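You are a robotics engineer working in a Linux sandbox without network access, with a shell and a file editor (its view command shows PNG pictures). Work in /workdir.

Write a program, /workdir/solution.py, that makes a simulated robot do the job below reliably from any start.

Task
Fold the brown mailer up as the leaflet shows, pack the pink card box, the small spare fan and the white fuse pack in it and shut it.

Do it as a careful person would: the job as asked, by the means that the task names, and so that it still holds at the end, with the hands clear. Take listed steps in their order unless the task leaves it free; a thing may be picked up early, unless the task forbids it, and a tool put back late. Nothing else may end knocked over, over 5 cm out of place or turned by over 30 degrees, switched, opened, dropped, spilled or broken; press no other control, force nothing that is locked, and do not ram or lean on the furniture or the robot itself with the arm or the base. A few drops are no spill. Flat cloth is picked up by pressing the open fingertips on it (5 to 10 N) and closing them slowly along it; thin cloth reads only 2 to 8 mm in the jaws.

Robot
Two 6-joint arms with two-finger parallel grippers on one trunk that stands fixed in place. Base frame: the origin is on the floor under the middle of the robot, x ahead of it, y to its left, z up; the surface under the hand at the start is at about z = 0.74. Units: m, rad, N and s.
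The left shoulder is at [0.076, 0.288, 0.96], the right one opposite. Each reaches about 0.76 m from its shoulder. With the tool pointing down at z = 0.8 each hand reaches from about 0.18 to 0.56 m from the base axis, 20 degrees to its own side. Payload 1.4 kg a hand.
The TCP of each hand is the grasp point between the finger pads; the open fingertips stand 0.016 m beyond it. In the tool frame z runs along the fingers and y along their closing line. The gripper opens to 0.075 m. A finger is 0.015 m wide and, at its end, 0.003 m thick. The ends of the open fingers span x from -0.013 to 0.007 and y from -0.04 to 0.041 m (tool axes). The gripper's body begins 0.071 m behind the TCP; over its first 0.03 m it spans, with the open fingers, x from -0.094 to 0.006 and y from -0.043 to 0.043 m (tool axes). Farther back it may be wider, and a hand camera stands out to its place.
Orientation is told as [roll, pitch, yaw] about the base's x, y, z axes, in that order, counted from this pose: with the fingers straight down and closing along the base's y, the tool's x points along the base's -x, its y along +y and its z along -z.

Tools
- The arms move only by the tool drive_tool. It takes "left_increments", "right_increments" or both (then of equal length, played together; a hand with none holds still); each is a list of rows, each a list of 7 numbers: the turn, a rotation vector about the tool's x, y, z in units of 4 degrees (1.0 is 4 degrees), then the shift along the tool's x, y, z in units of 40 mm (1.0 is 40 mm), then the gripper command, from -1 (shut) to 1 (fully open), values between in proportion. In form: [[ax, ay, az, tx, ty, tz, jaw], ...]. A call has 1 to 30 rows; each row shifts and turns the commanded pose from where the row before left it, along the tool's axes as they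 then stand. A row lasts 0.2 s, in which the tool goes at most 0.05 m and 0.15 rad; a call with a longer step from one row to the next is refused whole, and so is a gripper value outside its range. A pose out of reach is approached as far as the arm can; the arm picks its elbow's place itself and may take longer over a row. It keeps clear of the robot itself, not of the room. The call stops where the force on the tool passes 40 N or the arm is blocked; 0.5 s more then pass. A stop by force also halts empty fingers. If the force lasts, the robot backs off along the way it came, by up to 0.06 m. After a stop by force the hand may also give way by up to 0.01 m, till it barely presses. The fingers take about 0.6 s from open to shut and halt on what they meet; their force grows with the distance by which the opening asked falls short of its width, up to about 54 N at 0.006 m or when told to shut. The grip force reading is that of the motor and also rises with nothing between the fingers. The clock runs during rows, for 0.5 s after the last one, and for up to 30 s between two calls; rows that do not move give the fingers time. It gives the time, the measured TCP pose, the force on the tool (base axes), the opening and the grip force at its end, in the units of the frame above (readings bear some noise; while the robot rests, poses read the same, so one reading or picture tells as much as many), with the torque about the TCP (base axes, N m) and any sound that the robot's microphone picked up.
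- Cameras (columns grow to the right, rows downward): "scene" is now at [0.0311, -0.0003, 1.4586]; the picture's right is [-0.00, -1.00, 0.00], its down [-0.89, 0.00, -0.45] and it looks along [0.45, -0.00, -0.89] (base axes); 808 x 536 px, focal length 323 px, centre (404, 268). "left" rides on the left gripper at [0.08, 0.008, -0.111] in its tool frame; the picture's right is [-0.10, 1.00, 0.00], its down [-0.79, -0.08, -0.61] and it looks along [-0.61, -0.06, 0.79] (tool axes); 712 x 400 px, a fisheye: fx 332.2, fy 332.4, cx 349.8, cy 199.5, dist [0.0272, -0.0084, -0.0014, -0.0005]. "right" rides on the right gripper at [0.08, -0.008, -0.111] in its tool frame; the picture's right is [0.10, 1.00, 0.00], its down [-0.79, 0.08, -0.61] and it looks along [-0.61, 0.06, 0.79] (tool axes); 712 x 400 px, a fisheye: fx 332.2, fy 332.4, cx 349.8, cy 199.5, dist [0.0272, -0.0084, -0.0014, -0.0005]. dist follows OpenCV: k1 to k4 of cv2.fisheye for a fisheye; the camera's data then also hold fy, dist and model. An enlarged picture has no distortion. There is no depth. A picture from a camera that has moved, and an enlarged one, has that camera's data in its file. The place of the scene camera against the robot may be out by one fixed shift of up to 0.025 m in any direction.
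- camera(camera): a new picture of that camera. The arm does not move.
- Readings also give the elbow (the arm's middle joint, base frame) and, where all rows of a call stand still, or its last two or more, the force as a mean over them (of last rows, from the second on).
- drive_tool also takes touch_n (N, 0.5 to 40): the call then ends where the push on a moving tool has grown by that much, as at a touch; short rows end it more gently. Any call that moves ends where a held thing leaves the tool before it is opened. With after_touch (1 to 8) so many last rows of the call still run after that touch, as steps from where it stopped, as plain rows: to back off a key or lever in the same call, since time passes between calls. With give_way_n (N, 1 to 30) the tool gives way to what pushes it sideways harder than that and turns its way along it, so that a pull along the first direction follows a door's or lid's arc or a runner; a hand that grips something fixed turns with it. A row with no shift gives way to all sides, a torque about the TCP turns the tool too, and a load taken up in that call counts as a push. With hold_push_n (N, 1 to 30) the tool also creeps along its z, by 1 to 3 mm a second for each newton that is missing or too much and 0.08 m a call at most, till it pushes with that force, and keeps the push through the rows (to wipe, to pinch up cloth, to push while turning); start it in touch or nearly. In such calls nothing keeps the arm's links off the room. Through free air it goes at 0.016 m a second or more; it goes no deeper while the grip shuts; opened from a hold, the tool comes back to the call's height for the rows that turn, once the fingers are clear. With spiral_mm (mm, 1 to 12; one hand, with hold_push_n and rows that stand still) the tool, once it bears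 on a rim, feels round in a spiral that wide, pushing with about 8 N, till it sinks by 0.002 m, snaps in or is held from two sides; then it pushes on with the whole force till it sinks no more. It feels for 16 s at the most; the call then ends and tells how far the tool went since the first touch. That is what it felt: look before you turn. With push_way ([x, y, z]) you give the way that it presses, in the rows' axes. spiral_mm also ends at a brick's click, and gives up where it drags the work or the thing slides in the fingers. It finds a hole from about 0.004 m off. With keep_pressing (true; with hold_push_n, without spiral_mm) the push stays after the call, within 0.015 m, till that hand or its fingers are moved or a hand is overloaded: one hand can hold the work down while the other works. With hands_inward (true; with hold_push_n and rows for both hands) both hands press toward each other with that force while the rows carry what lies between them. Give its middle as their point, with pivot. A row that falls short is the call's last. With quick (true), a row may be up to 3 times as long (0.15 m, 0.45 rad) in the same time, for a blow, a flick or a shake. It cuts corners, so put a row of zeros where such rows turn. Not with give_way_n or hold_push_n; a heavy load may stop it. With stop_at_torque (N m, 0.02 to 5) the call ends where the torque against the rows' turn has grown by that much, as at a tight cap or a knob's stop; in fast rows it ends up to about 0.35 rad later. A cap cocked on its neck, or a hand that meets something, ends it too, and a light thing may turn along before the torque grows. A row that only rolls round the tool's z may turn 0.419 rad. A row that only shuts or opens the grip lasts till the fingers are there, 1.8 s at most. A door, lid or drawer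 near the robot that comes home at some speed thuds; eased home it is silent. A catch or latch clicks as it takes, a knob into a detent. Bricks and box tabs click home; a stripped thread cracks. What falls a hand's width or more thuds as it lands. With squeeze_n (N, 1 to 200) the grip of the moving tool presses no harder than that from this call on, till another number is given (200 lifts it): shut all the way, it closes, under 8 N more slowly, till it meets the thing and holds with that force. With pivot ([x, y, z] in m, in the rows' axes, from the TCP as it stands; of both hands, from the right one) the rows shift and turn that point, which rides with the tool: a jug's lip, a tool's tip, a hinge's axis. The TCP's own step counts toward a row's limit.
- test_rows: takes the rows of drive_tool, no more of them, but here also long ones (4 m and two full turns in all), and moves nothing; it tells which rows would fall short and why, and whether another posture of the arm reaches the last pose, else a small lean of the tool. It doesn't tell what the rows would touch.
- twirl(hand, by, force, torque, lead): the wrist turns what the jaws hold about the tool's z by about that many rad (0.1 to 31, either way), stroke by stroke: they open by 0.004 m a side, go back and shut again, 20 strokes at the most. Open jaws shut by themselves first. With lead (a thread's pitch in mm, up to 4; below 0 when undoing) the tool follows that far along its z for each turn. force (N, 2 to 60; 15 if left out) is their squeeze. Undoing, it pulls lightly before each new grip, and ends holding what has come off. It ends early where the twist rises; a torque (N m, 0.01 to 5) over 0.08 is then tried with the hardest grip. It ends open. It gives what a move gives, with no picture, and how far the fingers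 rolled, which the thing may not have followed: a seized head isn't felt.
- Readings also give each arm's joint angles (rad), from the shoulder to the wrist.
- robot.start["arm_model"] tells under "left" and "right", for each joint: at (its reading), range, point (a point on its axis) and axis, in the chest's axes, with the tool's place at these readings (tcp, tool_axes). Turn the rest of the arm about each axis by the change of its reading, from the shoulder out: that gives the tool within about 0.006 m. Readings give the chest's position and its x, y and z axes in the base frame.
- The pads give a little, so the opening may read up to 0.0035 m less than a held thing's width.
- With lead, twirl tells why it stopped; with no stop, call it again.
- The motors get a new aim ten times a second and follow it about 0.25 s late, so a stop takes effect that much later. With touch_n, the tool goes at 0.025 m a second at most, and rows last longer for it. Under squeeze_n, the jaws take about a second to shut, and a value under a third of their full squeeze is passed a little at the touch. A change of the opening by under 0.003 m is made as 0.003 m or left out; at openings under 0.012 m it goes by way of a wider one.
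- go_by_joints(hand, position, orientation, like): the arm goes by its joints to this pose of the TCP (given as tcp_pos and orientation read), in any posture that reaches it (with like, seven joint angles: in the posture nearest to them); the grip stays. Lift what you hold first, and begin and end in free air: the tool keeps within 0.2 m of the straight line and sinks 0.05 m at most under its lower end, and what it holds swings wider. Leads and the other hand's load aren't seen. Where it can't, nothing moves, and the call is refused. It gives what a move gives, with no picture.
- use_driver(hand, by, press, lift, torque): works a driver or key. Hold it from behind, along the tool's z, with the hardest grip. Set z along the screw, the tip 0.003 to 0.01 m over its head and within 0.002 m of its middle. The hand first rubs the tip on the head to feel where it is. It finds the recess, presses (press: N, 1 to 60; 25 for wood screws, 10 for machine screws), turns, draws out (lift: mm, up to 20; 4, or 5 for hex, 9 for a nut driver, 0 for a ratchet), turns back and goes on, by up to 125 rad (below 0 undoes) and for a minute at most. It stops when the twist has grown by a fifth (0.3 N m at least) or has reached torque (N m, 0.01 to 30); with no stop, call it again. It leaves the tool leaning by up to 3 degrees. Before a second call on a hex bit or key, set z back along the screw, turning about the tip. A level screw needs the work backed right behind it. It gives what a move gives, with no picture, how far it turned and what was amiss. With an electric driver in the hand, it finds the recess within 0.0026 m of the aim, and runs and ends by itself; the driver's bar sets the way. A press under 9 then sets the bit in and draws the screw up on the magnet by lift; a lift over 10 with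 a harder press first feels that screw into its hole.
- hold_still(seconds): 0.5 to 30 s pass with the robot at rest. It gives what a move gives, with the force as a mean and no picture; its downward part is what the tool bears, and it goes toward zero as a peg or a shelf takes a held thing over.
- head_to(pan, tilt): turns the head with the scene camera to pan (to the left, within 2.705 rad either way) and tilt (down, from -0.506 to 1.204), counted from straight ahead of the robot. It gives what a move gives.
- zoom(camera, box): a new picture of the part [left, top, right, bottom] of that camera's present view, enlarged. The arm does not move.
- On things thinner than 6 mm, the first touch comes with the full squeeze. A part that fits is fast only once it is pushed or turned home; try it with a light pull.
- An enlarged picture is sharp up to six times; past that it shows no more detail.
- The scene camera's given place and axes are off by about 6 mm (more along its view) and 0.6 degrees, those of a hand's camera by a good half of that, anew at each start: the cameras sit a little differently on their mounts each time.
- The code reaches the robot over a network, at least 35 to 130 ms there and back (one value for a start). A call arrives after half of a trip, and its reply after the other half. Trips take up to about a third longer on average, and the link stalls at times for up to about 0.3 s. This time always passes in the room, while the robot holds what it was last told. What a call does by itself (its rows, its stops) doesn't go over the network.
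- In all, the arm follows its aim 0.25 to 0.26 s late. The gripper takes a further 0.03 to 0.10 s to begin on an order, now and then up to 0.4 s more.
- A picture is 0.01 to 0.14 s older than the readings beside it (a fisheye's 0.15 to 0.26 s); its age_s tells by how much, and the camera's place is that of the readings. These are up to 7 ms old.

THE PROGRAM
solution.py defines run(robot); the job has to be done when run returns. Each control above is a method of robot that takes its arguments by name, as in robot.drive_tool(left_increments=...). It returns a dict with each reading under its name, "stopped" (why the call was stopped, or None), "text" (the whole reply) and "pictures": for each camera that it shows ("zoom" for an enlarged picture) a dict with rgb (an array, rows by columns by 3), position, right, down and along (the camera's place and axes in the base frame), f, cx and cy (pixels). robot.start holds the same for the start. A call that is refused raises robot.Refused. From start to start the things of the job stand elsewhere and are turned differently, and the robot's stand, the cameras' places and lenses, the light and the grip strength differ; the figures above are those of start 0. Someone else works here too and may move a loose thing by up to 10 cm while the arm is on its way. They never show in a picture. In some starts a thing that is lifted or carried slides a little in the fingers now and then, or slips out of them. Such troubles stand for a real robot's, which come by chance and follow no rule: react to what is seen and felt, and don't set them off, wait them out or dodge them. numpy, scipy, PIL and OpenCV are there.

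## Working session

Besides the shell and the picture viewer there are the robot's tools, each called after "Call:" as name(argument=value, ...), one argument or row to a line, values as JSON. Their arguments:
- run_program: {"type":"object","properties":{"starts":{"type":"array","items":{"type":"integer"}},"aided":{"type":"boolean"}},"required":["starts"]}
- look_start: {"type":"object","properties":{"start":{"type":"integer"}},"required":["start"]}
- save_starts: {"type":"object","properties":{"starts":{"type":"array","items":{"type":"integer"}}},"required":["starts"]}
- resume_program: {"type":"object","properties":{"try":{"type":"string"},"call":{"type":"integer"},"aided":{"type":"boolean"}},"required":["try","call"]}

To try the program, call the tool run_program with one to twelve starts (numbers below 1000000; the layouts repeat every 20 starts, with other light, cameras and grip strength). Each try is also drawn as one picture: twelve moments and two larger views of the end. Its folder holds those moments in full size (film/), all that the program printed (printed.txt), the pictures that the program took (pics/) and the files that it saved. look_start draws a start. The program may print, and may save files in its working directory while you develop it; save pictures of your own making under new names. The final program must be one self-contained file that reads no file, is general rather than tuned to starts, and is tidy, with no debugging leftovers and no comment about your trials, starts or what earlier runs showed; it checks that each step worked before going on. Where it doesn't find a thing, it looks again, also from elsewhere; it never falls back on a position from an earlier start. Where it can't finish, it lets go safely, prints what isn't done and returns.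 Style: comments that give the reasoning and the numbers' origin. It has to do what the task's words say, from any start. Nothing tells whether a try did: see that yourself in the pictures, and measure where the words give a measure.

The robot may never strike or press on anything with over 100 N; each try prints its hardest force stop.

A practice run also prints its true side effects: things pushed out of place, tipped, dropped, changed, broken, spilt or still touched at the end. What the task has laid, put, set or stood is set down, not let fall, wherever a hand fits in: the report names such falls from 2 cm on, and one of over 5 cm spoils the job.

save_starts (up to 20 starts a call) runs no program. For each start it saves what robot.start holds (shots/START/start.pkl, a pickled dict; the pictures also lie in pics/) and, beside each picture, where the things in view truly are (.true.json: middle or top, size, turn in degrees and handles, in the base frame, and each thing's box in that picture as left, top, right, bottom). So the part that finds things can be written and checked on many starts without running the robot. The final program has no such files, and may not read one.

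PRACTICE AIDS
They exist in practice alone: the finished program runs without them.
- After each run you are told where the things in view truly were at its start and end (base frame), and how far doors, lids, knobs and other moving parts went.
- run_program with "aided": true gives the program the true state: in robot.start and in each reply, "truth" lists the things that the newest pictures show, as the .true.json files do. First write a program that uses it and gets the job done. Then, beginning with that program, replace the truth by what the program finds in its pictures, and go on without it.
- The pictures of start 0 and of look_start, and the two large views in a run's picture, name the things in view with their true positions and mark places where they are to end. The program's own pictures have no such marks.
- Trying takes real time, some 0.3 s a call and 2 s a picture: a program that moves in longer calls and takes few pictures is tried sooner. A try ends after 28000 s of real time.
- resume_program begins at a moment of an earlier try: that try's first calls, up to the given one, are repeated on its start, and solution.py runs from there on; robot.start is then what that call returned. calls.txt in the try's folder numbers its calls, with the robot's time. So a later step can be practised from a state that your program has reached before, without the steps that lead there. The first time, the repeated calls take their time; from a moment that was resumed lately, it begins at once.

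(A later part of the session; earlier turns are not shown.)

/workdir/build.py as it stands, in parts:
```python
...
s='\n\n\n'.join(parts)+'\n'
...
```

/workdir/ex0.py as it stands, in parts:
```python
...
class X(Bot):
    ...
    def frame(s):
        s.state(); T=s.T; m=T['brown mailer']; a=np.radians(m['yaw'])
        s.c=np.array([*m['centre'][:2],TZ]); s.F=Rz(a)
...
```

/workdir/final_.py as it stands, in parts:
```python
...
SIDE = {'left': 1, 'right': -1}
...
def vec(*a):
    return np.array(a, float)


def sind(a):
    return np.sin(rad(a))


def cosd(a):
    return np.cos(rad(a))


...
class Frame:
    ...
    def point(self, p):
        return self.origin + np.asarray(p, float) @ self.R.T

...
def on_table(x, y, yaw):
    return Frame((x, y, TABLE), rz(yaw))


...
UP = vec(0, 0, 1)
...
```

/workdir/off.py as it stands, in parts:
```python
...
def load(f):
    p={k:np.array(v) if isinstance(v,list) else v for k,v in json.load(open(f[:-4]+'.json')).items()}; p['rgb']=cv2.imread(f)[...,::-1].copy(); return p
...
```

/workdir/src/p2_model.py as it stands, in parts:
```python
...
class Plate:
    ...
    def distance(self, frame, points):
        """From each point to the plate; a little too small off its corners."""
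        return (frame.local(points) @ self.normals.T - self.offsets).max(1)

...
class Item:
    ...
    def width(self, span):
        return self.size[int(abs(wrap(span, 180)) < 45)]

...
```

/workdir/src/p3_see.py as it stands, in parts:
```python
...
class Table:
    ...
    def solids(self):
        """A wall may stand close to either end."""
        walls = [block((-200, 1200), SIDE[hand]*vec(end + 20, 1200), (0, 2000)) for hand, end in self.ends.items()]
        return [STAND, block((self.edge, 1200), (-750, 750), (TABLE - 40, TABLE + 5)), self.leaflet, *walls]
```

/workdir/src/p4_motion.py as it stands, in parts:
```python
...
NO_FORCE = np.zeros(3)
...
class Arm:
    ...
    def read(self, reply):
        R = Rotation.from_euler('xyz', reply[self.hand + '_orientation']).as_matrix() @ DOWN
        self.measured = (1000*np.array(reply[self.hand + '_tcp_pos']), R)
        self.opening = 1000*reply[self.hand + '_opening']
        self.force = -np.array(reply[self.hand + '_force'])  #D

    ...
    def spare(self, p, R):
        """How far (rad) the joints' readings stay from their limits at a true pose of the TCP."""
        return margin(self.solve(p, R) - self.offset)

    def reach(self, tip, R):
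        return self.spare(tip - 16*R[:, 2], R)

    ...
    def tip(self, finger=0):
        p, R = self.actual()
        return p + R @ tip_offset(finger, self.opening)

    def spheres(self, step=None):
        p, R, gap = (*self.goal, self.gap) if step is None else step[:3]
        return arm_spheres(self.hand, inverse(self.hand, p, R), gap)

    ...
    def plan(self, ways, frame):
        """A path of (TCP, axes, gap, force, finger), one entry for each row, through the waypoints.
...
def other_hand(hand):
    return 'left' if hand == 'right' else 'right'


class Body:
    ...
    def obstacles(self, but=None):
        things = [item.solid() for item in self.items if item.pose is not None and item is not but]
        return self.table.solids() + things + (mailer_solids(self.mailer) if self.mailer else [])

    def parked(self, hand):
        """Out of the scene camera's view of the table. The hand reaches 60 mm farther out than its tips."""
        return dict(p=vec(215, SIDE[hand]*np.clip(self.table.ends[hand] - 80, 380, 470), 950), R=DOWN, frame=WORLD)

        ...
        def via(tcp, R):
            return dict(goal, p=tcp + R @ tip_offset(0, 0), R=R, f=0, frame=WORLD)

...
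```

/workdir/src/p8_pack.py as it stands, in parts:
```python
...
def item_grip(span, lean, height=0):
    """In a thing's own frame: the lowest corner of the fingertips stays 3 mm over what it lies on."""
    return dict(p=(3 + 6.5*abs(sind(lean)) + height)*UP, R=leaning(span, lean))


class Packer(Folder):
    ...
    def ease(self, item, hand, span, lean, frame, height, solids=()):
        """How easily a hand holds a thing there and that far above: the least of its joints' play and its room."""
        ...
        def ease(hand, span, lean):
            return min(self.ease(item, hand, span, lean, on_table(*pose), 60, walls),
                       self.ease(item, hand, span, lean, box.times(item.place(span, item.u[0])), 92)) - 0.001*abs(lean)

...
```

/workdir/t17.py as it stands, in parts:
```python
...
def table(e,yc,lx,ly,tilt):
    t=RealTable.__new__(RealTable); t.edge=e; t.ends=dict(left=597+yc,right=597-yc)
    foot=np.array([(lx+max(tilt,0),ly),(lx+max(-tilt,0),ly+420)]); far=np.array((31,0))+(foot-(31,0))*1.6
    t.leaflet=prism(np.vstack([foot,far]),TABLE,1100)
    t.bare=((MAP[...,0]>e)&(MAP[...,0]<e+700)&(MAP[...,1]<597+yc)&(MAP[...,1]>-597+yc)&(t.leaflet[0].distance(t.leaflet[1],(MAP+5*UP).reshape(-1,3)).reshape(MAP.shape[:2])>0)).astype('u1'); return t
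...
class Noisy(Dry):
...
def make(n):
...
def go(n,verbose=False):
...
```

```bash
cd /workdir; sed -n 1,60p solution.py; echo ...; tail -n 150 solution.py
```

```text
"""Folds the brown mailer, packs the card box, the fan and the fuse pack in it and shuts it.

Lengths are in mm, forces in N and angles in degrees; only joint angles and rotation vectors are
in rad. The mailer's frame lies on the table under the middle of its base: u runs to the right as
seen from the front wall, v toward the lid.

Two facts shape nearly every step. The arms are soft and their readings are off by about 10 mm, so
they are first calibrated against the flat blank, and forces are set by commanding the deflection
that goes with them. And a crease springs back: held at an angle A it comes to rest near
0.65 (A - 11), so whatever has to stand upright by itself is first folded to 145 or more.
"""
import functools
import itertools
import re

import cv2
import numpy as np
from scipy.optimize import least_squares, nnls
from scipy.spatial.transform import Rotation

SIDE = {'left': 1, 'right': -1}
TABLE = 740.0


class Trouble(Exception):
    """A step did not go as it should. Whoever catches this lets go, looks and tries again."""


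# ---------------------------------------------------------------------------------------- geometry

rad = np.radians


def vec(*a):
    return np.array(a, float)


def sind(a):
    return np.sin(rad(a))


def cosd(a):
    return np.cos(rad(a))


def wrap(a, period=360):
    return (a + period/2) % period - period/2


def turn(v):
    return cv2.Rodrigues(np.asarray(v, float))[0]


def rotvec(R):
    return Rotation.from_matrix(R).as_rotvec()


def rx(a):
    return turn((rad(a), 0, 0))

...
        # A thing far off may have to be gripped askew; it turns straight as the jaws, 14 mm wide, close on it.
        spans = [span + askew for span in (0, 90, 180, 270) for askew in (0, 20, -20, 35, -35)
                 if item.width(span) + 14*sind(abs(askew)) < 66*cosd(askew)]
        grasps = sorted(((self.ease(item, hand, span, lean, on_table(*item.pose), 55)
                          - 0.002*lean - 0.005*abs(wrap(span, 90)), span, lean)
                         for span in spans for lean in (0, 15, 28, 38, 48)), reverse=True)
        bare = Table(self.overview()).bare | (np.linalg.norm(MAP[..., :2] - item.pose[:2], axis=2) < item.radius + 15)
        room = CELL*cv2.distanceTransform(bare.astype('u1'), cv2.DIST_L2, 5)
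        spots = MAP[::4, ::4][(room[::4, ::4] > item.radius + 12) & (SIDE[hand]*MAP[::4, ::4, 1] > ASIDE + 15)]
        spots = sorted(spots, key=lambda spot: np.linalg.norm(spot[:2] - (410, SIDE[hand]*ASIDE)))
        others = [other.pose[:2] for other in self.items if other is not item and other.pose is not None]
        spots = [spot for spot in spots if all(np.linalg.norm(spot[:2] - other) > 100 for other in others)]
        for (_, span, lean), spot in itertools.product(grasps[:3], spots[:150:3]):
            straight = span - wrap(span, 90)
            pose = vec(*spot[:2], 180 - straight)
            if min(self.ease(item, hand, span, lean, on_table(*item.pose), 55),
                   self.ease(item, hand, straight, lean, on_table(*pose), 80),
                   self.packing_grasp(item, pose, on_table(*PACKING))[0] - 0.05) > 0:
                break
        else:
            raise Trouble(f'there is no way to move the {item.name} aside')
        self.pick(item, hand, span, lean)
        self.carried = (item, hand, straight, lean)
        self.travel(hand, on_table(*pose), item_grip(straight, lean, 27))
        self.set_down(on_table(*pose), 24)
        item.pose = pose
        self.park(hand)

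    def clear_the_middle(self):
        self.look()
        for item in self.items:
            self.find(item)
        for item in sorted(self.items, key=lambda item: -abs(item.pose[1])):
            if abs(item.pose[1]) < ASIDE:
                self.set_aside(item)

    def pack(self, item):
        self.look()
        if self.distance_to(PACKING) > 25:
            self.take(self.hold or tray_hold())
            self.carry(PACKING)
        if self.hold:
            self.release(self.hold.hand)
        # If this step was broken off before, the thing may be in the tray already.
        if not self.has_arrived(item):
            self.put_in(item)
            if not self.has_arrived(item):
                raise Trouble(f'the {item.name} is not in the mailer')

    def has_arrived(self, item):
        """Whether more of the tray's floor is covered than before; two thirds of a thing are in sight there."""
        covered = self.contents()
        if covered - self.covered < 0.35*np.prod(item.size):
            return False
        self.covered, item.pose = covered, None
        return True

    def put_in(self, item):
        self.find(item)
        if self.packing_grasp(item, item.pose, self.box)[0] < 0:
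            self.set_aside(item)
        _, hand, span, lean = self.packing_grasp(item, item.pose, self.box)
        arm, beside = self.arms[hand], (-SIDE[hand]*165, -30)
        self.pick(item, hand, span, lean)
        # It is carried low as far as the tray's side, so that it would not fall far if it slipped.
        side = self.box.times(item.place(span, *beside))
        self.travel(hand, side, item_grip(span, lean, 27))
        self.check_grip()
        held = fit_held(self.hand_view(hand)[0], item, Frame(arm.tip() + 6*UP, side.R))
        # It should hang 3 to 6 mm below the tips. From 10 mm on it is barely held, and is set down to be taken anew.
        if item.regrips < 3 and (not held or arm.tip()[2] - edge_points([(item.plate, held)])[:, 2].min() > 10):
            item.regrips += 1
            raise Trouble(f'the {item.name} has slid in the jaws')
        # The jaws centre it only one way; the other way it may be gripped off its middle.
        along = rz(span)[:, 0]
        off_middle = Frame(along*(held.local(arm.tip()) @ along if held else 0), np.eye(3))
        self.confirm()

        def over(height, *at):
            return dict(item_grip(span, lean, height), frame=self.box.times(item.place(span, *at)).times(off_middle))

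        # At 86 it clears the walls (65) even if it slides again.
        ways = [over(86, *beside), over(86, item.u[0], -10), over(74, item.u[0])]
        self.move(WORLD, **{hand: [*[dict(way, step=12) for way in ways], dict(over(5, item.u[0]), step=7)]})
        if arm.tip()[2] > TABLE + 35:
            self.move(WORLD, **{hand: [dict(way, step=10) for way in (*ways[::-1], over(27, *beside))]})
            raise Trouble(f'the {item.name} has caught on a wall')
        self.set_down(over(0, item.u[1])['frame'], 6)
        self.move(self.box, **{hand: [dict(by=(0, -30, 20))]})
        self.park(hand)
        self.look()


# ----------------------------------------------------------------------------------------- the job

class Job(Packer):
    ATTEMPTS = 7

    def steps(self):
        return [('look round and calibrate the arms', self.calibrate),
                ('move the things out of the way', self.clear_the_middle),
                ('fold the front wall', self.fold_front),
                ('crease the back wall', self.crease_back),
                ('fold the back wall', self.fold_back),
                ('fold the right side', lambda: self.fold_side(1)),
                ('fold the left side', lambda: self.fold_side(-1)),
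                *[(f'pack the {item.name}', lambda item=item: self.pack(item)) for item in self.items],
                ('fold the right wing', lambda: self.fold_wing(1)),
                ('fold the left wing', lambda: self.fold_wing(-1)),
                ('bend the tuck', self.crease_tuck),
                ('shut the lid', self.shut_lid)]

    def let_go(self, hand):
        """Sets down what the hand carries, lets go of what it holds and takes it away."""
        arm = self.arms[hand]
        if self.carried and self.carried[1] == hand:
            self.wait(1)  # jaws that have lost a thing take a moment to shut
            still_held, (_, _, span, lean), self.carried = self.in_the_jaws(), self.carried, None
            if still_held:
                drop = arm.tip()[2] - TABLE - item_grip(span, lean)['p'][2]
                self.move(WORLD, **{hand: [dict(by=-drop*UP, step=6), dict(gap=min(arm.opening + 8, 75), n=5)]})
        if self.table and np.linalg.norm(arm.tip() - self.parked(hand)['p']) > 25:
            self.release(hand, min(arm.opening + 25, 75) if arm.opening > 0.8 else 0)

    def attempt(self, action, *arguments):
        """Gives what went wrong, or None. A fit to a picture that shows too little ends in a ValueError."""
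        try:
            action(*arguments)
        except (Trouble, self.robot.Refused, ValueError) as trouble:
            return trouble
        return None

    def do(self):
        """Each step begins with a look and goes on from what it sees, so a step that fails is simply begun again."""
        steps = self.steps()
        for i, (_, step) in enumerate(steps):
            for _ in range(self.ATTEMPTS):
                trouble = self.attempt(step)
                if trouble is None:
                    break
                # The hand that holds the mailer goes last.
                for hand in sorted(SIDE, key=lambda hand: bool(self.hold) and self.hold.hand == hand):
                    self.attempt(self.let_go, hand)
            else:
                print(f'Stopped ({trouble}). Not done:', ', '.join(name for name, _ in steps[i:]))
                return


def run(robot):
    Job(robot).do()
```

```bash
cd /workdir; while pgrep -f t17.py >/dev/null; do sleep 20; done; cat o1.txt o2.txt | grep -c ' ok '; cat o1.txt o2.txt | grep -e FAIL -e CRASH | cut -c1-400 | head -12
```

```text
Still running in the background as job /tmp/bash_jobs.1000/d6d781456d81 (pid 20505).
```

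```bash
cd /workdir; cat o1.txt o2.txt | grep -c ' ok '; cat o1.txt o2.txt | grep -e FAIL -e CRASH | cut -c1-400 | head -12
```

```text
55
```

```bash
cd /workdir; cat /tmp/bash_jobs.1000/d6d781456d81/stdout; echo; cat o1.txt o2.txt | wc -l; cat o1.txt o2.txt | grep 'dict_keys' | cut -c1-420 | head; cmp solution.py old/final_101.py && echo same
```

```text
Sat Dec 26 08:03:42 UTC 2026
98
176 FAIL (np.int64(400), np.int64(-120)) [ 557. -159.  133.] strokes 5 49 ql:9@slid qr:9@slid hands:24@roll 160 walls:32@slid dict_keys(["pack the small spare fan: the left arm finds no free way ['pick', 'travel', 'route']"]) [array([ 655., -426., -126.]), array([560., 205., 152.]), array([ 516., -439., -106.])]
179 FAIL (np.int64(400), np.int64(80)) [ 498.  177. -134.] strokes 2 34 qr:6@slid ql:13@grip black walls:18@carried hands:24@roll 160 dict_keys(["pack the white fuse pack: the right arm finds no free way ['pick', 'travel', 'route']"]) [array([ 658., -315.,   -3.]), array([484., 413.,  81.]), array([ 671., -222., -141.])]

100
176 FAIL (np.int64(400), np.int64(-120)) [ 557. -159.  133.] strokes 5 49 ql:9@slid qr:9@slid hands:24@roll 160 walls:32@slid dict_keys(["pack the small spare fan: the left arm finds no free way ['pick', 'travel', 'route']"]) [array([ 655., -426., -126.]), array([560., 205., 152.]), array([ 516., -439., -106.])]
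179 FAIL (np.int64(400), np.int64(80)) [ 498.  177. -134.] strokes 2 34 qr:6@slid ql:13@grip black walls:18@carried hands:24@roll 160 dict_keys(["pack the white fuse pack: the right arm finds no free way ['pick', 'travel', 'route']"]) [array([ 658., -315.,   -3.]), array([484., 413.,  81.]), array([ 671., -222., -141.])]
same
```

```bash
cd /workdir; (python3 t17.py 176 2>&1 | tail -25 | cut -c1-220 > v176.txt &) ; python3 t17.py 179 2>&1 | tail -25 | cut -c1-220; sleep 15; cat v176.txt
```

```text
   window 350 390
   stroke [ 497.9  176.8 -133.8] -> [482.  -0. -87.] [-133.2  -53.3] [133.2  53.3] [False, False]
   stroke [483.8   6.2 -95.7] -> [482.   0. -87.] [-133.2  -53.3] [133.2  53.3] [False, False]
   held [ 399.9  -14.9 -106. ]
   held [ 424.9   20.  -131. ]
   held [ 464.9   40.  -100. ]
   held [459.9 -60.  -81. ]
   held [464.9 -20.  -90. ]
   in hand (array([ 0.,  0., -6.]), np.float64(2.0))
   in hand (array([ 0.,  0., -6.]), np.float64(2.0))
   CLOSE right -10 6 1
pack the white fuse pack: the right arm finds no free way ['pick', 'travel', 'route']
   CLOSE right -10 6 1
pack the white fuse pack: the right arm finds no free way ['pick', 'travel', 'route']
   CLOSE right -10 6 1
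pack the white fuse pack: the right arm finds no free way ['pick', 'travel', 'route']
   CLOSE right -10 6 1
pack the white fuse pack: the right arm finds no free way ['pick', 'travel', 'route']
   CLOSE right -10 6 1
pack the white fuse pack: the right arm finds no free way ['pick', 'travel', 'route']
   CLOSE right -10 6 1
pack the white fuse pack: the right arm finds no free way ['pick', 'travel', 'route']
   CLOSE right -10 6 1
pack the white fuse pack: the right arm finds no free way ['pick', 'travel', 'route']
179 FAIL (np.int64(400), np.int64(80)) [ 498.  177. -134.] strokes 2 41 qr:6@slid ql:13@grip black walls:18@carried hands:24@roll 160 dict_keys(["pack the white fuse pack: the right arm finds no free way ['pick', 'travel
```

```bash
cd /workdir; grep -n "def route\|def travel\|def pick\|def packing_grasp\|def ease\|def obstacles\|def free\|def clear" src/*.py; awk '/def route/,/def travel/' src/p*.py | head -90; awk '/def travel/,/def park/' src/p*.py | head -50
```

```text
src/p2_model.py:172:def clearance(spheres, solids=(), other=None):
src/p4_motion.py:175:    def obstacles(self, but=None):
src/p4_motion.py:230:    def route(self, hand, frame, goal, enough=25):
src/p4_motion.py:243:        def routes():
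src/p4_motion.py:270:    def travel(self, hand, frame, goal):
src/p8_pack.py:35:    def ease(self, item, hand, span, lean, frame, height, solids=()):
src/p8_pack.py:46:    def packing_grasp(self, item, pose, box):
src/p8_pack.py:48:        def ease(hand, span, lean):
src/p8_pack.py:55:    def pick(self, item, hand, span, lean):
src/p8_pack.py:123:    def clear_the_middle(self):
    def route(self, hand, frame, goal, enough=25):
        """Waypoints to a goal through free air: the simplest of many routes that keeps clear, or else the clearest."""
        arm, solids, other = self.arms[hand], self.obstacles(), self.arms[other_hand(hand)].spheres()
        goal = {'gap': arm.gap, 'frame': frame, **goal, 'F': NO_FORCE, 'joints': True}
        (p, R0), (q, R1, *_) = arm.goal, arm.plan([dict(goal, joints=False, n=1)], frame)[-1]
        tight = min(arm.spare(p, R0), 0.03) - 0.015

        def room(step):
            return clearance(arm.spheres(step), solids, other) if arm.spare(*step[:2]) > tight else -1000

        def via(tcp, R):
            return dict(goal, p=tcp + R @ tip_offset(0, 0), R=R, f=0, frame=WORLD)

        def routes():
            yield []
            aside = vec(-30, 70*SIDE[hand], 40)
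            for d0, d1 in [(60*UP, 60*UP), (-60*R0[:, 2], -60*R1[:, 2]), (aside, aside), (130*UP, 130*UP)]:
                yield from ([via(q + d1, R1)], [via(p + d0, R0)], [via(p + d0, R0), via(q + d1, R1)])
            yield [dict(goal, **self.parked(hand))]
            for d0, d1 in np.random.default_rng(0).normal((-20, 40*SIDE[hand], 60), 55, (25, 2, 3)):
                yield from ([via(p + d0, R0), via(q + d1, R1)], [via(p + d0, R0), dict(goal, **self.parked(hand))])

        # Next to the start and the goal a route cannot be clearer than they are themselves.
        enough = min(enough, clearance(arm.spheres(), solids, other) - 2, room((q, R1, goal['gap'])) - 2)
        best = (-np.inf, None)
        for vias in routes():
            if all(arm.reach(way['p'], way['R']) > 0.05 for way in vias):
                least = np.inf
                for step in arm.plan(vias + [goal], frame):
                    least = min(least, room(step))
                    if least <= best[0]:
                        break
                best = max(best, (least, vias), key=lambda route: route[0])
                if best[0] >= enough:
                    break
        if best[0] < min(enough, 12): say('   CLOSE', hand, round(best[0]), round(enough), len(best[1]))  #D
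        if best[0] < min(enough - 6, 3) or enough < -500:
            raise Trouble(f'the {hand} arm finds no free way')
        return best[1] + [goal]

    def travel(self, hand, frame, goal):
    def travel(self, hand, frame, goal):
        self.move(frame, **{hand: self.route(hand, frame, goal)})

    def park(self, *hands):
```

```bash
cd /workdir; cat v176.txt | tail -5; sed -n 1,100p src/p8_pack.py; sed -n 170,200p src/p4_motion.py; sed -n 165,200p src/p2_model.py
```

```text
   CLOSE left -7 15 1
pack the small spare fan: the left arm finds no free way ['pick', 'travel', 'route']
   CLOSE left -7 15 1
pack the small spare fan: the left arm finds no free way ['pick', 'travel', 'route']
176 FAIL (np.int64(400), np.int64(-120)) [ 557. -159.  133.] strokes 5 56 ql:9@slid qr:9@slid hands:24@roll 160 walls:32@slid dict_keys(["pack the small spare fan: the left arm finds no free way ['pick', 'travel', 'route
# ----------------------------------------------------------------------------------------- packing

PACKING = vec(465, -20, -90)  # here both hands reach into the tray
ASIDE = 330  # beyond this |y| a thing is out of the way of the blank and of the hands that fold it


def item_grip(span, lean, height=0):
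    """In a thing's own frame: the lowest corner of the fingertips stays 3 mm over what it lies on."""
    return dict(p=(3 + 6.5*abs(sind(lean)) + height)*UP, R=leaning(span, lean))


class Packer(Folder):
    def __init__(self, robot):
        super().__init__(robot)
        self.covered = 0  # see contents

    def find(self, item):
        item.pose = None
        for view in self.views():
            pose = search_item(view, item, np.vstack([arm.spheres() for arm in self.arms.values()]))
            if pose is not None:
                item.pose = fit_item(self.close_up(vec(*pose[:2], TABLE), 70) if view is self.scene else view,
                                     item, pose)
                if item.pose is not None:
                    self.found(item)  #D
                    return self.park()
        raise Trouble(f'the {item.name} was not found')

    def contents(self):
        """The area (mm²) that things cover in the tray, as far as the front wall lets the scene camera see it."""
        view = self.close_up(self.box.origin, 90)
        floor = np.stack(np.meshgrid(np.arange(-78., 79), np.arange(-18., 48), CARD + Item.HEIGHT), -1)[:, :, 0]
        return (view.sample(view.card, view.project(self.box.point(floor))) < 0.5).sum()

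    def ease(self, item, hand, span, lean, frame, height, solids=()):
        """How easily a hand holds a thing there and that far above: the least of its joints' play and its room."""
        arm, grip = self.arms[hand], item_grip(span, lean)
        tip, R = frame.point(grip['p']), frame.R @ grip['R']
        spare = min(arm.reach(tip + h*UP, R) for h in (0, height))
        if spare < 0.025:
            return -1
        others = [other.solid() for other in self.items if other is not item and other.pose is not None]
        room = clearance(arm.spheres((tip - 16*R[:, 2], R, 75)), [STAND, *self.table.solids()[2:], *others, *solids])
        return min(spare, 0.4, (room - 4)/40)

    def packing_grasp(self, item, pose, box):
        """The best (ease, hand, span, lean) for taking a thing from this pose into the tray."""
        def ease(hand, span, lean):
            return min(self.ease(item, hand, span, lean, on_table(*pose), 60, walls),
                       self.ease(item, hand, span, lean, box.times(item.place(span, item.u[0])), 92)) - 0.001*abs(lean)

        walls = mailer_solids({**self.mailer, **placed(box)}) if self.angle('back') else []
        return max((ease(*grasp), *grasp) for grasp in itertools.product(SIDE, item.spans, item.leans))

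    def pick(self, item, hand, span, lean):
        """Takes a last look from close by, grips with 10 N, which dents nothing, and lifts by 27 mm."""
        gap = min(item.width(span)/cosd(wrap(span, 90)) + 30, 75)
        self.travel(hand, on_table(*item.pose), dict(item_grip(span, lean, 55), gap=gap))
        view, _ = self.hand_view(hand)
        pose = fit_item(view, item, item.pose)
        self.found(item, pose)  #D
        if pose is None or np.linalg.norm(pose[:2] - item.pose[:2]) > 12:
            raise Trouble(f'the {item.name} is no longer where it was')
        at = on_table(*pose)
        self.move(at, dict(squeeze_n=10), **{hand: [dict(item_grip(span, lean, 25), step=10), dict(n=2),
                                                    dict(item_grip(span, lean), step=6), dict(gap=-5, n=8)]})
        item.pose, self.carried = None, (item, hand, span, lean)
        self.move(at, **{hand: [dict(item_grip(span, lean, 27), step=7)]})
        self.check_grip()

    def in_the_jaws(self):
        item, hand, span, _ = self.carried
        self.rep('grip ' + item.colour, hand)  #D
        return -5 < self.arms[hand].opening - item.width(span) < 3

    def check_grip(self):
        if not self.in_the_jaws():
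            raise Trouble(f'the {self.carried[0].name} is not in the jaws')

    def set_down(self, frame, opening):
        """Lowers what is carried onto the frame's origin, opens the jaws by a little and rises."""
        item, hand, span, lean = self.carried
        self.check_grip()
        self.move(frame, **{hand: [dict(item_grip(span, lean, 4), step=4), dict(item_grip(span, lean, -0.5), step=3),
                                   dict(n=2)]})
        self.check_grip()
        self.carried = None
        self.move(frame, **{hand: [dict(gap=min(item.width(span) + opening, 75), n=5)]})
        self.move(frame, dict(squeeze_n=200), **{hand: [dict(by=40*UP, step=8), dict(by=40*UP, step=14)]})

    def set_aside(self, item):
        """Moves a thing to a bare spot beside the work, from where it can be packed later."""
        hand = 'left' if item.pose[1] > 0 else 'right'
        # A thing far off may have to be gripped askew; it turns straight as the jaws, 14 mm wide, close on it.
        spans = [span + askew for span in (0, 90, 180, 270) for askew in (0, 20, -20, 35, -35)
                 if item.width(span) + 14*sind(abs(askew)) < 66*cosd(askew)]
        grasps = sorted(((self.ease(item, hand, span, lean, on_table(*item.pose), 55)
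                          - 0.002*lean - 0.005*abs(wrap(span, 90)), span, lean)
                         for span in spans for lean in (0, 15, 28, 38, 48)), reverse=True)
        bare = Table(self.overview()).bare | (np.linalg.norm(MAP[..., :2] - item.pose[:2], axis=2) < item.radius + 15)
    def __init__(self, robot):
        self.robot, self.sounds = robot, []
        self.arms = {hand: Arm(hand, robot.start) for hand in SIDE}
        self.table, self.mailer, self.items, self.carried = None, None, things_to_pack(), None

    def obstacles(self, but=None):
        things = [item.solid() for item in self.items if item.pose is not None and item is not but]
        return self.table.solids() + things + (mailer_solids(self.mailer) if self.mailer else [])

    def parked(self, hand):
        """Out of the scene camera's view of the table. The hand reaches 60 mm farther out than its tips."""
        return dict(p=vec(215, SIDE[hand]*np.clip(self.table.ends[hand] - 80, 380, 470), 950), R=DOWN, frame=WORLD)

    def note(self, reply):
        for arm in self.arms.values():
            arm.read(reply)
        self.sounds += re.findall(r'heard: (.*)', reply['text'])
        return reply

    def wait(self, seconds):
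        self.note(self.robot.hold_still(seconds=seconds))

    def move(self, frame, options=None, **ways):
        """Takes one hand or both through their waypoints (see Arm.plan); options go to drive_tool."""
        paths = {hand: self.arms[hand].plan(way, frame) for hand, way in ways.items()}
        count = max(map(len, paths.values()))
        for hand, path in paths.items():
            path += [path[-1]]*(count - len(path))
            if max(self.arms[hand].miss(*step[:2]) for step in path) > 12:
                raise Trouble(f'a place is beyond the reach of the {hand} arm')
        self.check(paths)  #D
    tool[:, :3] = tool[:, :3] @ R.T + p
    forearm = turn(A[1]*rad(13.8)) @ (P[3] - P[2])/252
    return np.vstack([tool, (*(P[4] + 55*s*A[4]), 42), (*P[4], 36), (*(0.6*P[3] + 0.4*P[4] + 40*s*A[4]), 36),
                      (*P[3], 45), [(*(P[3] - forearm*d), 42) for d in range(30, 241, 35)],
                      [(*p, 58) for p in np.linspace(P[1], P[2], 5)[2:]]])


def clearance(spheres, solids=(), other=None):
    gaps = [(plate.distance(frame, spheres[:, :3]) - spheres[:, 3]).min() for plate, frame in solids]
    if other is not None:
        apart = np.linalg.norm(spheres[:, None, :3] - other[:, :3], axis=2)
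        gaps.append((apart - spheres[:, 3:] - other[:, 3]).min())
    return min(gaps)
```

```bash
cd /workdir; cat > t18.py <<'E'
import sys
from t17 import *
import t17
n=int(sys.argv[1])
orig=Noisy.route
def route(s,hand,frame,goal,enough=25):
    try: return orig(s,hand,frame,goal,enough)
    except Trouble:
        arm=s.arms[hand]; solids=s.obstacles(); other=s.arms[other_hand(hand)].spheres()
        g={'gap': arm.gap, 'frame': frame, **goal, 'F': NO_FORCE, 'joints': True}
        print('from',np.round(arm.tip()),'to',np.round(frame.point(goal['p'])),'z',np.round((frame.R@goal['R'])[:,2],2),'x',np.round((frame.R@goal['R'])[:,0],2),'items',[None if i.pose is None else np.round(i.pose) for i in s.items],'mailer',{k:round(v) for k,v in s.mailer.items()})
        print('n solids',len(solids),'table',len(s.table.solids()))
        for step in arm.plan([g],frame):
            sp=arm.spheres(step); gaps=[(p.distance(f,sp[:,:3])-sp[:,3]) for p,f in solids]; k=int(np.argmin([x.min() for x in gaps]))
            print(np.round(step[0]),'solid',k,'sphere',gaps[k].argmin(),'of',len(sp),round(gaps[k].min()),'spare',round(arm.spare(*step[:2]),2))
        sys.exit()
Noisy.route=route
go(n)
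E
(python3 t18.py 176 > v176.txt 2>&1 &) ; python3 t18.py 179 | cut -c1-400; sleep 15; cut -c1-400 v176.txt; grep -n "def solids" -A8 src/p3*.py
```

```text
from [ 215. -437.  950.] to [ 492. -450.  799.] z [-0.  -0.2 -1. ] x [ 0.   1.  -0.2] items [None, None, array([ 492., -450.,  180.])] mailer {'x': 465, 'y': -20, 'yaw': -90, 'front': 87, 'back': 89, 'lid': -15, 'back_earR': 88, 'back_earL': 88, 'front_earR': 88, 'outerR': 89, 'topR': 81, 'innerR': 99, 'front_earL': 88, 'outerL': 89, 'topL': 81, 'innerL': 99}
n solids 23 table 5
[ 223. -439.  965.] solid 4 sphere 181 of 195 24 spare 0.28
[ 230. -440.  963.] solid 4 sphere 181 of 195 22 spare 0.29
[ 238. -442.  962.] solid 4 sphere 181 of 195 19 spare 0.3
[ 247. -443.  960.] solid 4 sphere 181 of 195 17 spare 0.31
[ 255. -444.  958.] solid 4 sphere 181 of 195 15 spare 0.32
[ 263. -445.  955.] solid 4 sphere 137 of 195 11 spare 0.33
[ 272. -446.  952.] solid 4 sphere 137 of 195 7 spare 0.34
[ 281. -447.  949.] solid 4 sphere 137 of 195 3 spare 0.35
[ 290. -448.  946.] solid 4 sphere 137 of 195 -1 spare 0.36
[ 299. -449.  943.] solid 4 sphere 137 of 195 -4 spare 0.37
[ 308. -450.  939.] solid 4 sphere 137 of 195 -7 spare 0.38
[ 317. -450.  935.] solid 4 sphere 137 of 195 -10 spare 0.39
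[ 326. -451.  930.] solid 4 sphere 137 of 195 -12 spare 0.4
[ 335. -451.  926.] solid 4 sphere 137 of 195 -14 spare 0.41
[ 345. -451.  921.] solid 4 sphere 137 of 195 -15 spare 0.42
[ 354. -452.  916.] solid 4 sphere 137 of 195 -16 spare 0.43
[ 364. -452.  911.] solid 4 sphere 137 of 195 -17 spare 0.44
[ 373. -452.  905.] solid 4 sphere 137 of 195 -17 spare 0.45
[ 383. -452.  899.] solid 4 sphere 137 of 195 -17 spare 0.46
[ 392. -452.  893.] solid 4 sphere 137 of 195 -17 spare 0.47
[ 402. -452.  887.] solid 4 sphere 137 of 195 -17 spare 0.48
[ 411. -452.  881.] solid 4 sphere 137 of 195 -16 spare 0.48
[ 420. -451.  874.] solid 4 sphere 137 of 195 -14 spare 0.46
[ 430. -451.  867.] solid 4 sphere 137 of 195 -12 spare 0.44
[ 439. -451.  860.] solid 4 sphere 137 of 195 -10 spare 0.43
[ 448. -450.  853.] solid 4 sphere 137 of 195 -8 spare 0.41
[ 457. -450.  846.] solid 4 sphere 137 of 195 -5 spare 0.4
[ 466. -449.  838.] solid 4 sphere 137 of 195 -2 spare 0.38
[ 475. -449.  831.] solid 4 sphere 137 of 195 1 spare 0.36
[ 484. -448.  823.] solid 4 sphere 137 of 195 4 spare 0.35
[ 492. -447.  815.] solid 4 sphere 60 of 195 8 spare 0.33
261:    def solids(self):
262-        """A wall may stand close to either end."""
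263-        walls = [block((-200, 1200), SIDE[hand]*vec(end + 20, 1200), (0, 2000)) for hand, end in self.ends.items()]
264-        return [STAND, block((self.edge, 1200), (-750, 750), (TABLE - 40, TABLE + 5)), self.leaflet, *walls]
265-
266-
```

```bash
cd /workdir; sleep 5; cut -c1-400 v176.txt | awk 'NR<3 || NR%3==0'
```

```text
from [215. 397. 950.] to [456. 354. 799.] z [-0.  -0.2 -1. ] x [ 0.   1.  -0.2] items [None, array([456., 354., 180.]), array([ 516., -439., -106.])] mailer {'x': 465, 'y': -20, 'yaw': -90, 'front': 87, 'back': 89, 'lid': -15, 'back_earR': 88, 'back_earL': 88, 'front_earR': 88, 'outerR': 89, 'topR': 81, 'innerR': 99, 'front_earL': 88, 'outerL': 89, 'topL': 81, 'innerL': 99}
n solids 24 table 5
[224. 399. 963.] solid 3 sphere 181 of 195 34 spare 0.27
[251. 405. 954.] solid 3 sphere 75 of 195 33 spare 0.32
[280. 408. 942.] solid 3 sphere 180 of 195 22 spare 0.36
[309. 408. 927.] solid 3 sphere 180 of 195 7 spare 0.41
[339. 405. 910.] solid 3 sphere 180 of 195 -3 spare 0.46
[368. 399. 891.] solid 3 sphere 180 of 195 -8 spare 0.5
[396. 390. 871.] solid 3 sphere 180 of 195 -7 spare 0.55
[423. 378. 848.] solid 3 sphere 180 of 195 -1 spare 0.57
[448. 363. 823.] solid 3 sphere 180 of 195 12 spare 0.43
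```

```bash
cd /workdir; python3 - <<'E'
p='src/p4_motion.py'; s=open(p).read()
old="""            for d0, d1 in np.random.default_rng(0).normal((-20, 40*SIDE[hand], 60), 55, (25, 2, 3)):
                yield from ([via(p + d0, R0), via(q + d1, R1)], [via(p + d0, R0), dict(goal, **self.parked(hand))])
"""
new=old+"""            # Next to the table's end, where a wall may stand, the hand has room to turn only farther in.
            for inward in (40, 80, 120):
                d = vec(0, -inward*SIDE[hand], 30)
                yield [via(p + d, R0), via(q + d, R1)]
"""
assert s.count(old)==1
open(p,'w').write(s.replace(old,new))
E
head -12 off.py; cat mk.sh; cat build.py | head -30
```

```text
# offline harness: the program with a kinematic stand-in for the robot
import glob,json,subprocess
exec(''.join(open(f).read() for f in sorted(glob.glob('src/p[1-9]*.py'))+['src/dev.py']))
LAY=pickle.load(open('lay.pkl','rb'))
def say(*a): print(*a)
def load(f):
    p={k:np.array(v) if isinstance(v,list) else v for k,v in json.load(open(f[:-4]+'.json')).items()}; p['rgb']=cv2.imread(f)[...,::-1].copy(); return p
def overlay(view,solids,im=None,col=(255,0,0)):
    im=view.rgb.clip(0,255).astype("u1") if im is None else im
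    for p,f in solids:
        n=len(p.corners)//2
        for C in (p.corners[:n],p.corners[n:])[:1+(p.offsets[-1]>3)]:
# sh mk.sh [run_start mark]  -> dev build of solution.py; with a mark embeds that checkpoint and prints the call to resume from
cat src/p[1-9]*.py src/dev.py src/exp.py > solution.py
if [ -n "$2" ]; then d=runs/$1; python3 - $d $2 <<'P'
import sys,zlib,base64
d,m=sys.argv[1:]; t=[float(l.split()[2]) for l in open(d+'/log.txt') if l.startswith('MARK '+m+' ')][0]
open('solution.py','a').write("CK=%r\n"%base64.b64encode(zlib.compress(open(f'{d}/ck_{m}.pkl','rb').read())).decode())
print(d,min(((abs(float(l.split()[1])-t),l.strip()) for l in open(d+'/calls.txt') if 'hold_still' in l))[1])
P
fi
import glob,re,sys
parts=[''.join(l for l in open(f) if not l.rstrip().endswith('#D')).strip('\n') for f in sorted(glob.glob('src/p[1-9]*.py'))]
s='\n\n\n'.join(parts)+'\n'
open(sys.argv[1] if len(sys.argv)>1 else 'solution.py','w').write(s)
print(len(s.split('\n')),'lines; long:',[(i+1,len(l)) for i,l in enumerate(s.split('\n')) if len(l)>120])
print('dev words:',re.findall(r'\bsay\(|\.rep\(|\.mark\(|\.seen\(|\.check\(|\.found\(|\.calibrated\(|NOW|truth|#D',s))
```

```bash
cd /workdir; (python3 t17.py 176 2>&1 | grep -v -e held -e stroke.\\[ | tail -5 | cut -c1-260 > v176.txt) & python3 t17.py 179 2>&1 | grep -v -e held -e stroke.\\[ | tail -5 | cut -c1-260; wait; cat v176.txt
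```

```text
   window 350 390
   in hand (array([ 0.,  0., -6.]), np.float64(2.0))
   in hand (array([ 0.,  0., -6.]), np.float64(2.0))
   in hand (array([ 0.,  0., -6.]), np.float64(2.0))
179 ok (np.int64(400), np.int64(80)) [ 498.  177. -134.] strokes 2 46 qr:6@slid walls:8@grip black ql:13@grip black hands:24@roll 160  
   aside pink [ 654.5 -425.6 -126.3] -> [ 456. -354.  180.] -20 48
   in hand (array([ 0.,  0., -6.]), np.float64(2.0))
   in hand (array([ 0.,  0., -6.]), np.float64(2.0))
   in hand (array([ 0.,  0., -6.]), np.float64(2.0))
176 ok (np.int64(400), np.int64(-120)) [ 557. -159.  133.] strokes 5 72 ql:9@slid qr:9@slid walls:17@grip pink hands:24@roll 160  
```

```bash
cd /workdir; nproc; nohup python3 t17.py 200 300 2 > o3.txt 2>&1 & cd /workdir; nohup python3 t17.py 201 300 2 > o4.txt 2>&1 & cd /workdir; ls -dt runs/* | head -26 | xargs -n1 basename | tr '\n' ' '; cat endv.py | head -20
```

```text
2
103_start1016 102_start1035 102_start1032 102_start1021 102_start1015 102_start1012 102_start1017 102_start1018 102_start1026 102_start1013 102_start1019 102_start1014 102_start1016 101_start1001 101_start1005 101_start1002 101_start1008 101_start1003 101_start1006 101_start1010 101_start1011 101_start1004 101_start1007 101_start1000 101_start1009 100_start205 import sys,glob,json,cv2,numpy as np
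runs=sorted(glob.glob(f'runs/{sys.argv[1]}_*')); T=[]
for r in runs:
    Z=sorted(glob.glob(r+'/pics/*_zoom.png'),key=lambda f:int(f.split('/')[-1].split('_')[0]))
    # the last small close-up of the tray's contents, and the last picture
    F=[json.load(open(z[:-4]+'.json'))['f'] for z in Z]
    def pink(z):
        a=cv2.imread(z).astype(float); B,G,R=cv2.split(a); return (((2*G-R-B)/(R+2*G+B+20)<-0.06)&(R>B)).mean()
    c=max([i for i in range(len(Z)-30,len(Z)) if F[i]>1.25*np.median(F[-30:])],default=len(Z)-12)
    row=[]
    for z in (Z[c],Z[-1]):
        a=cv2.imread(z); h,w=a.shape[:2]; a=a[:,max(0,(w-h*5//4)//2):][:,:h*5//4]; a=cv2.resize(a,(300,240),interpolation=cv2.INTER_AREA); row.append(a)
    t=np.hstack(row); cv2.putText(t,r.split('start')[1],(4,18),0,0.6,(0,255,255),2); T.append(t)
while len(T)%3: T.append(T[0]*0)
cv2.imwrite('pics/a.png',np.vstack([np.hstack(T[i:i+3]) for i in range(0,len(T),3)]))
```

```bash
cd /workdir; head -3 runs/101_start1001/calls.txt | cut -c1-200; for r in 101_start1001 102_start1021; do echo $r; wc -l < runs/$r/calls.txt; awk '{print $3}' runs/$r/calls.txt | sed 's/(.*//' | sort | uniq -c | tr '\n' ' '; echo; done; ls runs/101_start1001 runs/101_start1001/film | tr '\n' ' '; grep -n squeeze_n runs/101_start1001/calls.txt | sed 's/_increments.*squeeze/ squeeze/' | cut -c1-80 | head -30
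```

```text
1 1.4 s head_to
2 1.5 s camera
3 8.3 s drive_tool
101_start1001
680
    680 s 
102_start1021
560
    560 s 
runs/101_start1001: calls.txt film film.png pics printed.txt solution.py  runs/101_start1001/film: 00_0s.png 01_47s.png 02_136s.png 03_231s.png 04_316s.png 05_503s.png 06_709s.png 07_892s.png 08_1241s.png 09_1428s.png 10_1717s.png 11_1848s.png 
```

```bash
cd /workdir; for r in 101_start1001 102_start1021; do echo $r; awk '{c=substr($4,1,1); if($4=="drive_tool")c="d"; else if($4=="zoom")c="z"; else if($4=="camera")c="c"; else if($4=="hold_still")c="."; else if($4=="head_to")c="H"; t=int($2/100); if(t!=T){printf "\n%d: ", t*100; T=t}; printf "%s",c}' runs/$r/calls.txt; echo; done; python3 - <<'E'
import cv2,glob,numpy as np,json
r='runs/101_start1001'
Z=sorted(glob.glob(r+'/pics/*_zoom.png'),key=lambda f:int(f.split('/')[-1].split('_')[0]))
print(len(Z),len(glob.glob('runs/102_start1021/pics/*_zoom.png')))
E
```

```text
101_start1001
Hcdddcczdd.cd.cd.cd.cd.cd.cd.cd.cd.cd.cd.cd.cd.c
100: dd.cddzdd.cd.cd.cd.cd.cd.cd.cd.cd.cd.cd.c
200: d.cd.cdd.cddzzczczczczcd.cdd.dddzczczczc
300: d.cdddddddzddddzdddzdzdzdzdzdzdzdzdzdzdddd
400: dzddddzdddzdzdzdzdzdzdzdddddzddd
500: dzdddzdzdzdzdzdzdzdddddzddddzdddzdzdzdzdzdzdzddd
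600: ddzddddzddddddddd.ddddddzzdzddz
700: dddd.ddddzdzdzddddddddddddddd
800: .d.dddddzdzddddd.dddzdddd.d
900: ddzdddddddddzdddddddddddddddddd
1000: ddzdddddddddddddddddzdddzddzddzd
1100: dddddddddddddzzddzddddddzddddd.d
1200: ddzdddd.dddzdddddddddzdddd
1300: dddddddddddzzdzddddzczd.cddd.czddddddddzzzzczd.c
1400: dddd.c.dddddzzczdd.cddd.czdddddddzzzzczcdd.cdd
1500: ddddddd.cdd.dddzzczd.cdddd.czdddddddzzz
1600: ddzddzdddddddddd.dddzddddzddzddzdddd
1700: dddddd.dddzdzddddzddzdddd.d.dddddzz
1800: ddzddddddddd.dddz
102_start1021
Hcdddcczdd.cd.cd.cd.cd.cd.cd.cd.cd.cd.cd.cd.c
100: d.cd.cddzdd.cd.cd.cd.cd.cd.cd.cd.cd.cdd.cd
200: .cd.cd.cdd.cddzzczczczczcd.cdddddddz
300: ddddzdddzdzdzdzdzdzdzdzdzdzdddddzdd
400: ddzdddzdzdzdzdzdzdzdddddzddddzdddzdzdzdzdzdzdzd
500: ddddzddddzddddddddd.ddddddzz
600: dzddzdddd.ddddzdzdzddddddddddddddd
700: .d.dddddzdzddddd.dddzdd
800: dd.dddzdddddddddzddddddddddddd
900: dddddzzddzdddddzddddd.dddzdd
1000: dd.dddzdddddddddzdddddddddddd
1100: dddddzzdzddddzczd.cddd.czddddddddzzzzczd.cdd
1200: dd.czdddddddzzzzczcdd.cddddddddd.cdddd.cz
1300: dddddddzzzddzddzdddddddddd.dddzddddz
1400: ddzddzdddddddddd.dddzdzddddzddzdddd
1500: .d.dddddzzddzddddddddd.dddz
118 94
```

View /workdir/runs/101_start1001/film.png

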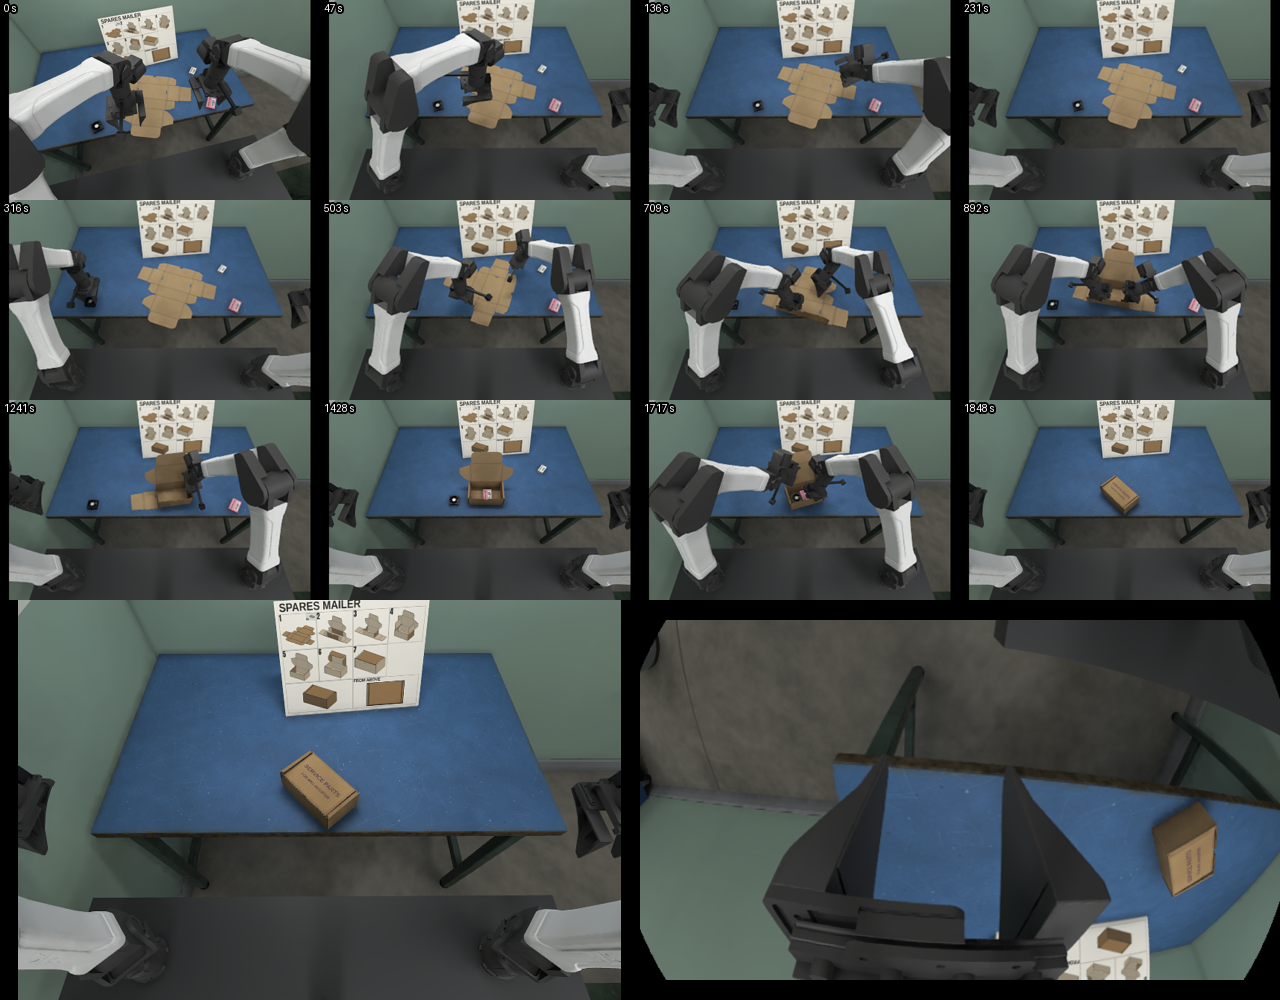

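```bash
cd /workdir; while pgrep -f 't17.py 20' >/dev/null; do sleep 20; done; cat o3.txt o4.txt | grep -c ' ok '; cat o3.txt o4.txt | grep -e FAIL -e CRASH -e dict_keys | cut -c1-400 | head -12
```

```text
Still running in the background as job /tmp/bash_jobs.1000/30d4f86e8106 (pid 21667).
```

```bash
cd /workdir; cat o3.txt o4.txt | wc -l; cat o3.txt o4.txt | grep -c ' ok '; cat o3.txt o4.txt | grep -e FAIL -e CRASH -e dict_keys | cut -c1-400 | head -12
```

```text
96
95
283 FAIL (np.int64(350), np.int64(-72)) [439. -24. -90.] strokes 0 57 qr:12@carried ql:15@ hands:24@roll 160 walls:25@carried dict_keys(["pack the pink card box: there is no way to move the pink card box aside ['pack', 'put_in', 'set_aside']"]) [array([ 685., -366.,   80.]), array([456., 279., -65.]), array([ 409., -307.,   57.])]
```

```bash
cd /workdir; cat > t19.py <<'E'
import sys
from t17 import *
n=int(sys.argv[1]); c,tab,m,I=make(n); print(tab)
it=c.items[0]; hand='right'; print(it.size,it.spans,it.leans)
def best(pose):
    spans = [span + askew for span in (0, 90, 180, 270) for askew in (0, 20, -20, 35, -35) if it.width(span) + 14*sind(abs(askew)) < 66*cosd(askew)]
    out=[]
    for span in spans:
        for lean in (0,15,28,38,48):
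            arm,grip=c.arms[hand],item_grip(span,lean); fr=on_table(*pose); tip,R=fr.point(grip['p']),fr.R@grip['R']
            out.append((round(min(arm.reach(tip+h*UP,R) for h in (0,55)),3),round(c.ease(it,hand,span,lean,fr,55),3),span,lean))
    return sorted(out,reverse=True)[:5]
print(best(it.pose))
for x in (600,630,650,665,685):
    print(x,[ (a,best(vec(x,-366,a))[0][1]) for a in range(0,180,15)])
E
python3 t19.py 283 | sed 's/np.float64//g'; python3 - <<'E'
import pickle,numpy as np
L=pickle.load(open('/workdir/lay.pkl','rb'))
print(type(L), str(L[0])[:500])
E
```

```text
(np.int64(350), np.int64(-72), (796.3478017574636), (-319.3094013005169), 55.53681106071875)
(70, 45) (0, 180) (27,)
[((0.0), -1, 215, 0), ((0.0), -1, 200, 15), ((0.0), -1, 200, 0), ((0.0), -1, 180, 48), ((0.0), -1, 180, 38)]
600 [(0, 0.4), (15, 0.4), (30, 0.4), (45, 0.4), (60, 0.4), (75, 0.4), (90, 0.4), (105, (0.368)), (120, (-0.026)), (135, (0.301)), (150, (0.301)), (165, (0.164))]
630 [(0, 0.4), (15, 0.4), (30, 0.4), (45, 0.4), (60, 0.4), (75, (0.318)), (90, (0.296)), (105, 0.4), (120, 0.4), (135, 0.4), (150, 0.4), (165, 0.4)]
650 [(0, 0.4), (15, 0.4), (30, 0.4), (45, 0.4), (60, (0.372)), (75, (0.224)), (90, (0.198)), (105, (0.354)), (120, 0.4), (135, 0.4), (150, 0.4), (165, 0.4)]
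665 [(0, 0.4), (15, 0.4), (30, 0.4), (45, (0.39)), (60, (0.3)), (75, (0.154)), (90, (0.124)), (105, (0.279)), (120, (0.379)), (135, 0.4), (150, 0.4), (165, 0.4)]
685 [(0, (0.321)), (15, (0.325)), (30, (0.325)), (45, (0.293)), (60, (0.204)), (75, (0.059)), (90, -1), (105, (0.18)), (120, (0.28)), (135, (0.323)), (150, (0.323)), (165, (0.315))]
<class 'dict'> {'blank': {'x': np.float64(323.3966693338561), 'y': np.float64(-16.249898620132335), 'yaw': np.float64(-93.72674405754611)}, 'edge': 250, 'items': {'pink card box': (430.0, -286.0, 121.0), 'small spare fan': (427.0, 310.0, -158.0), 'white fuse pack': (508.0, -228.0, 112.0)}}
```

```bash
cd /workdir; while pgrep -f 't17.py 20[01] ' | grep -v $$ | xargs -r ps -o comm= -p | grep -q python; do sleep 5; done; pkill -f 'while pgrep' ; true
```

```text
(no output)
```

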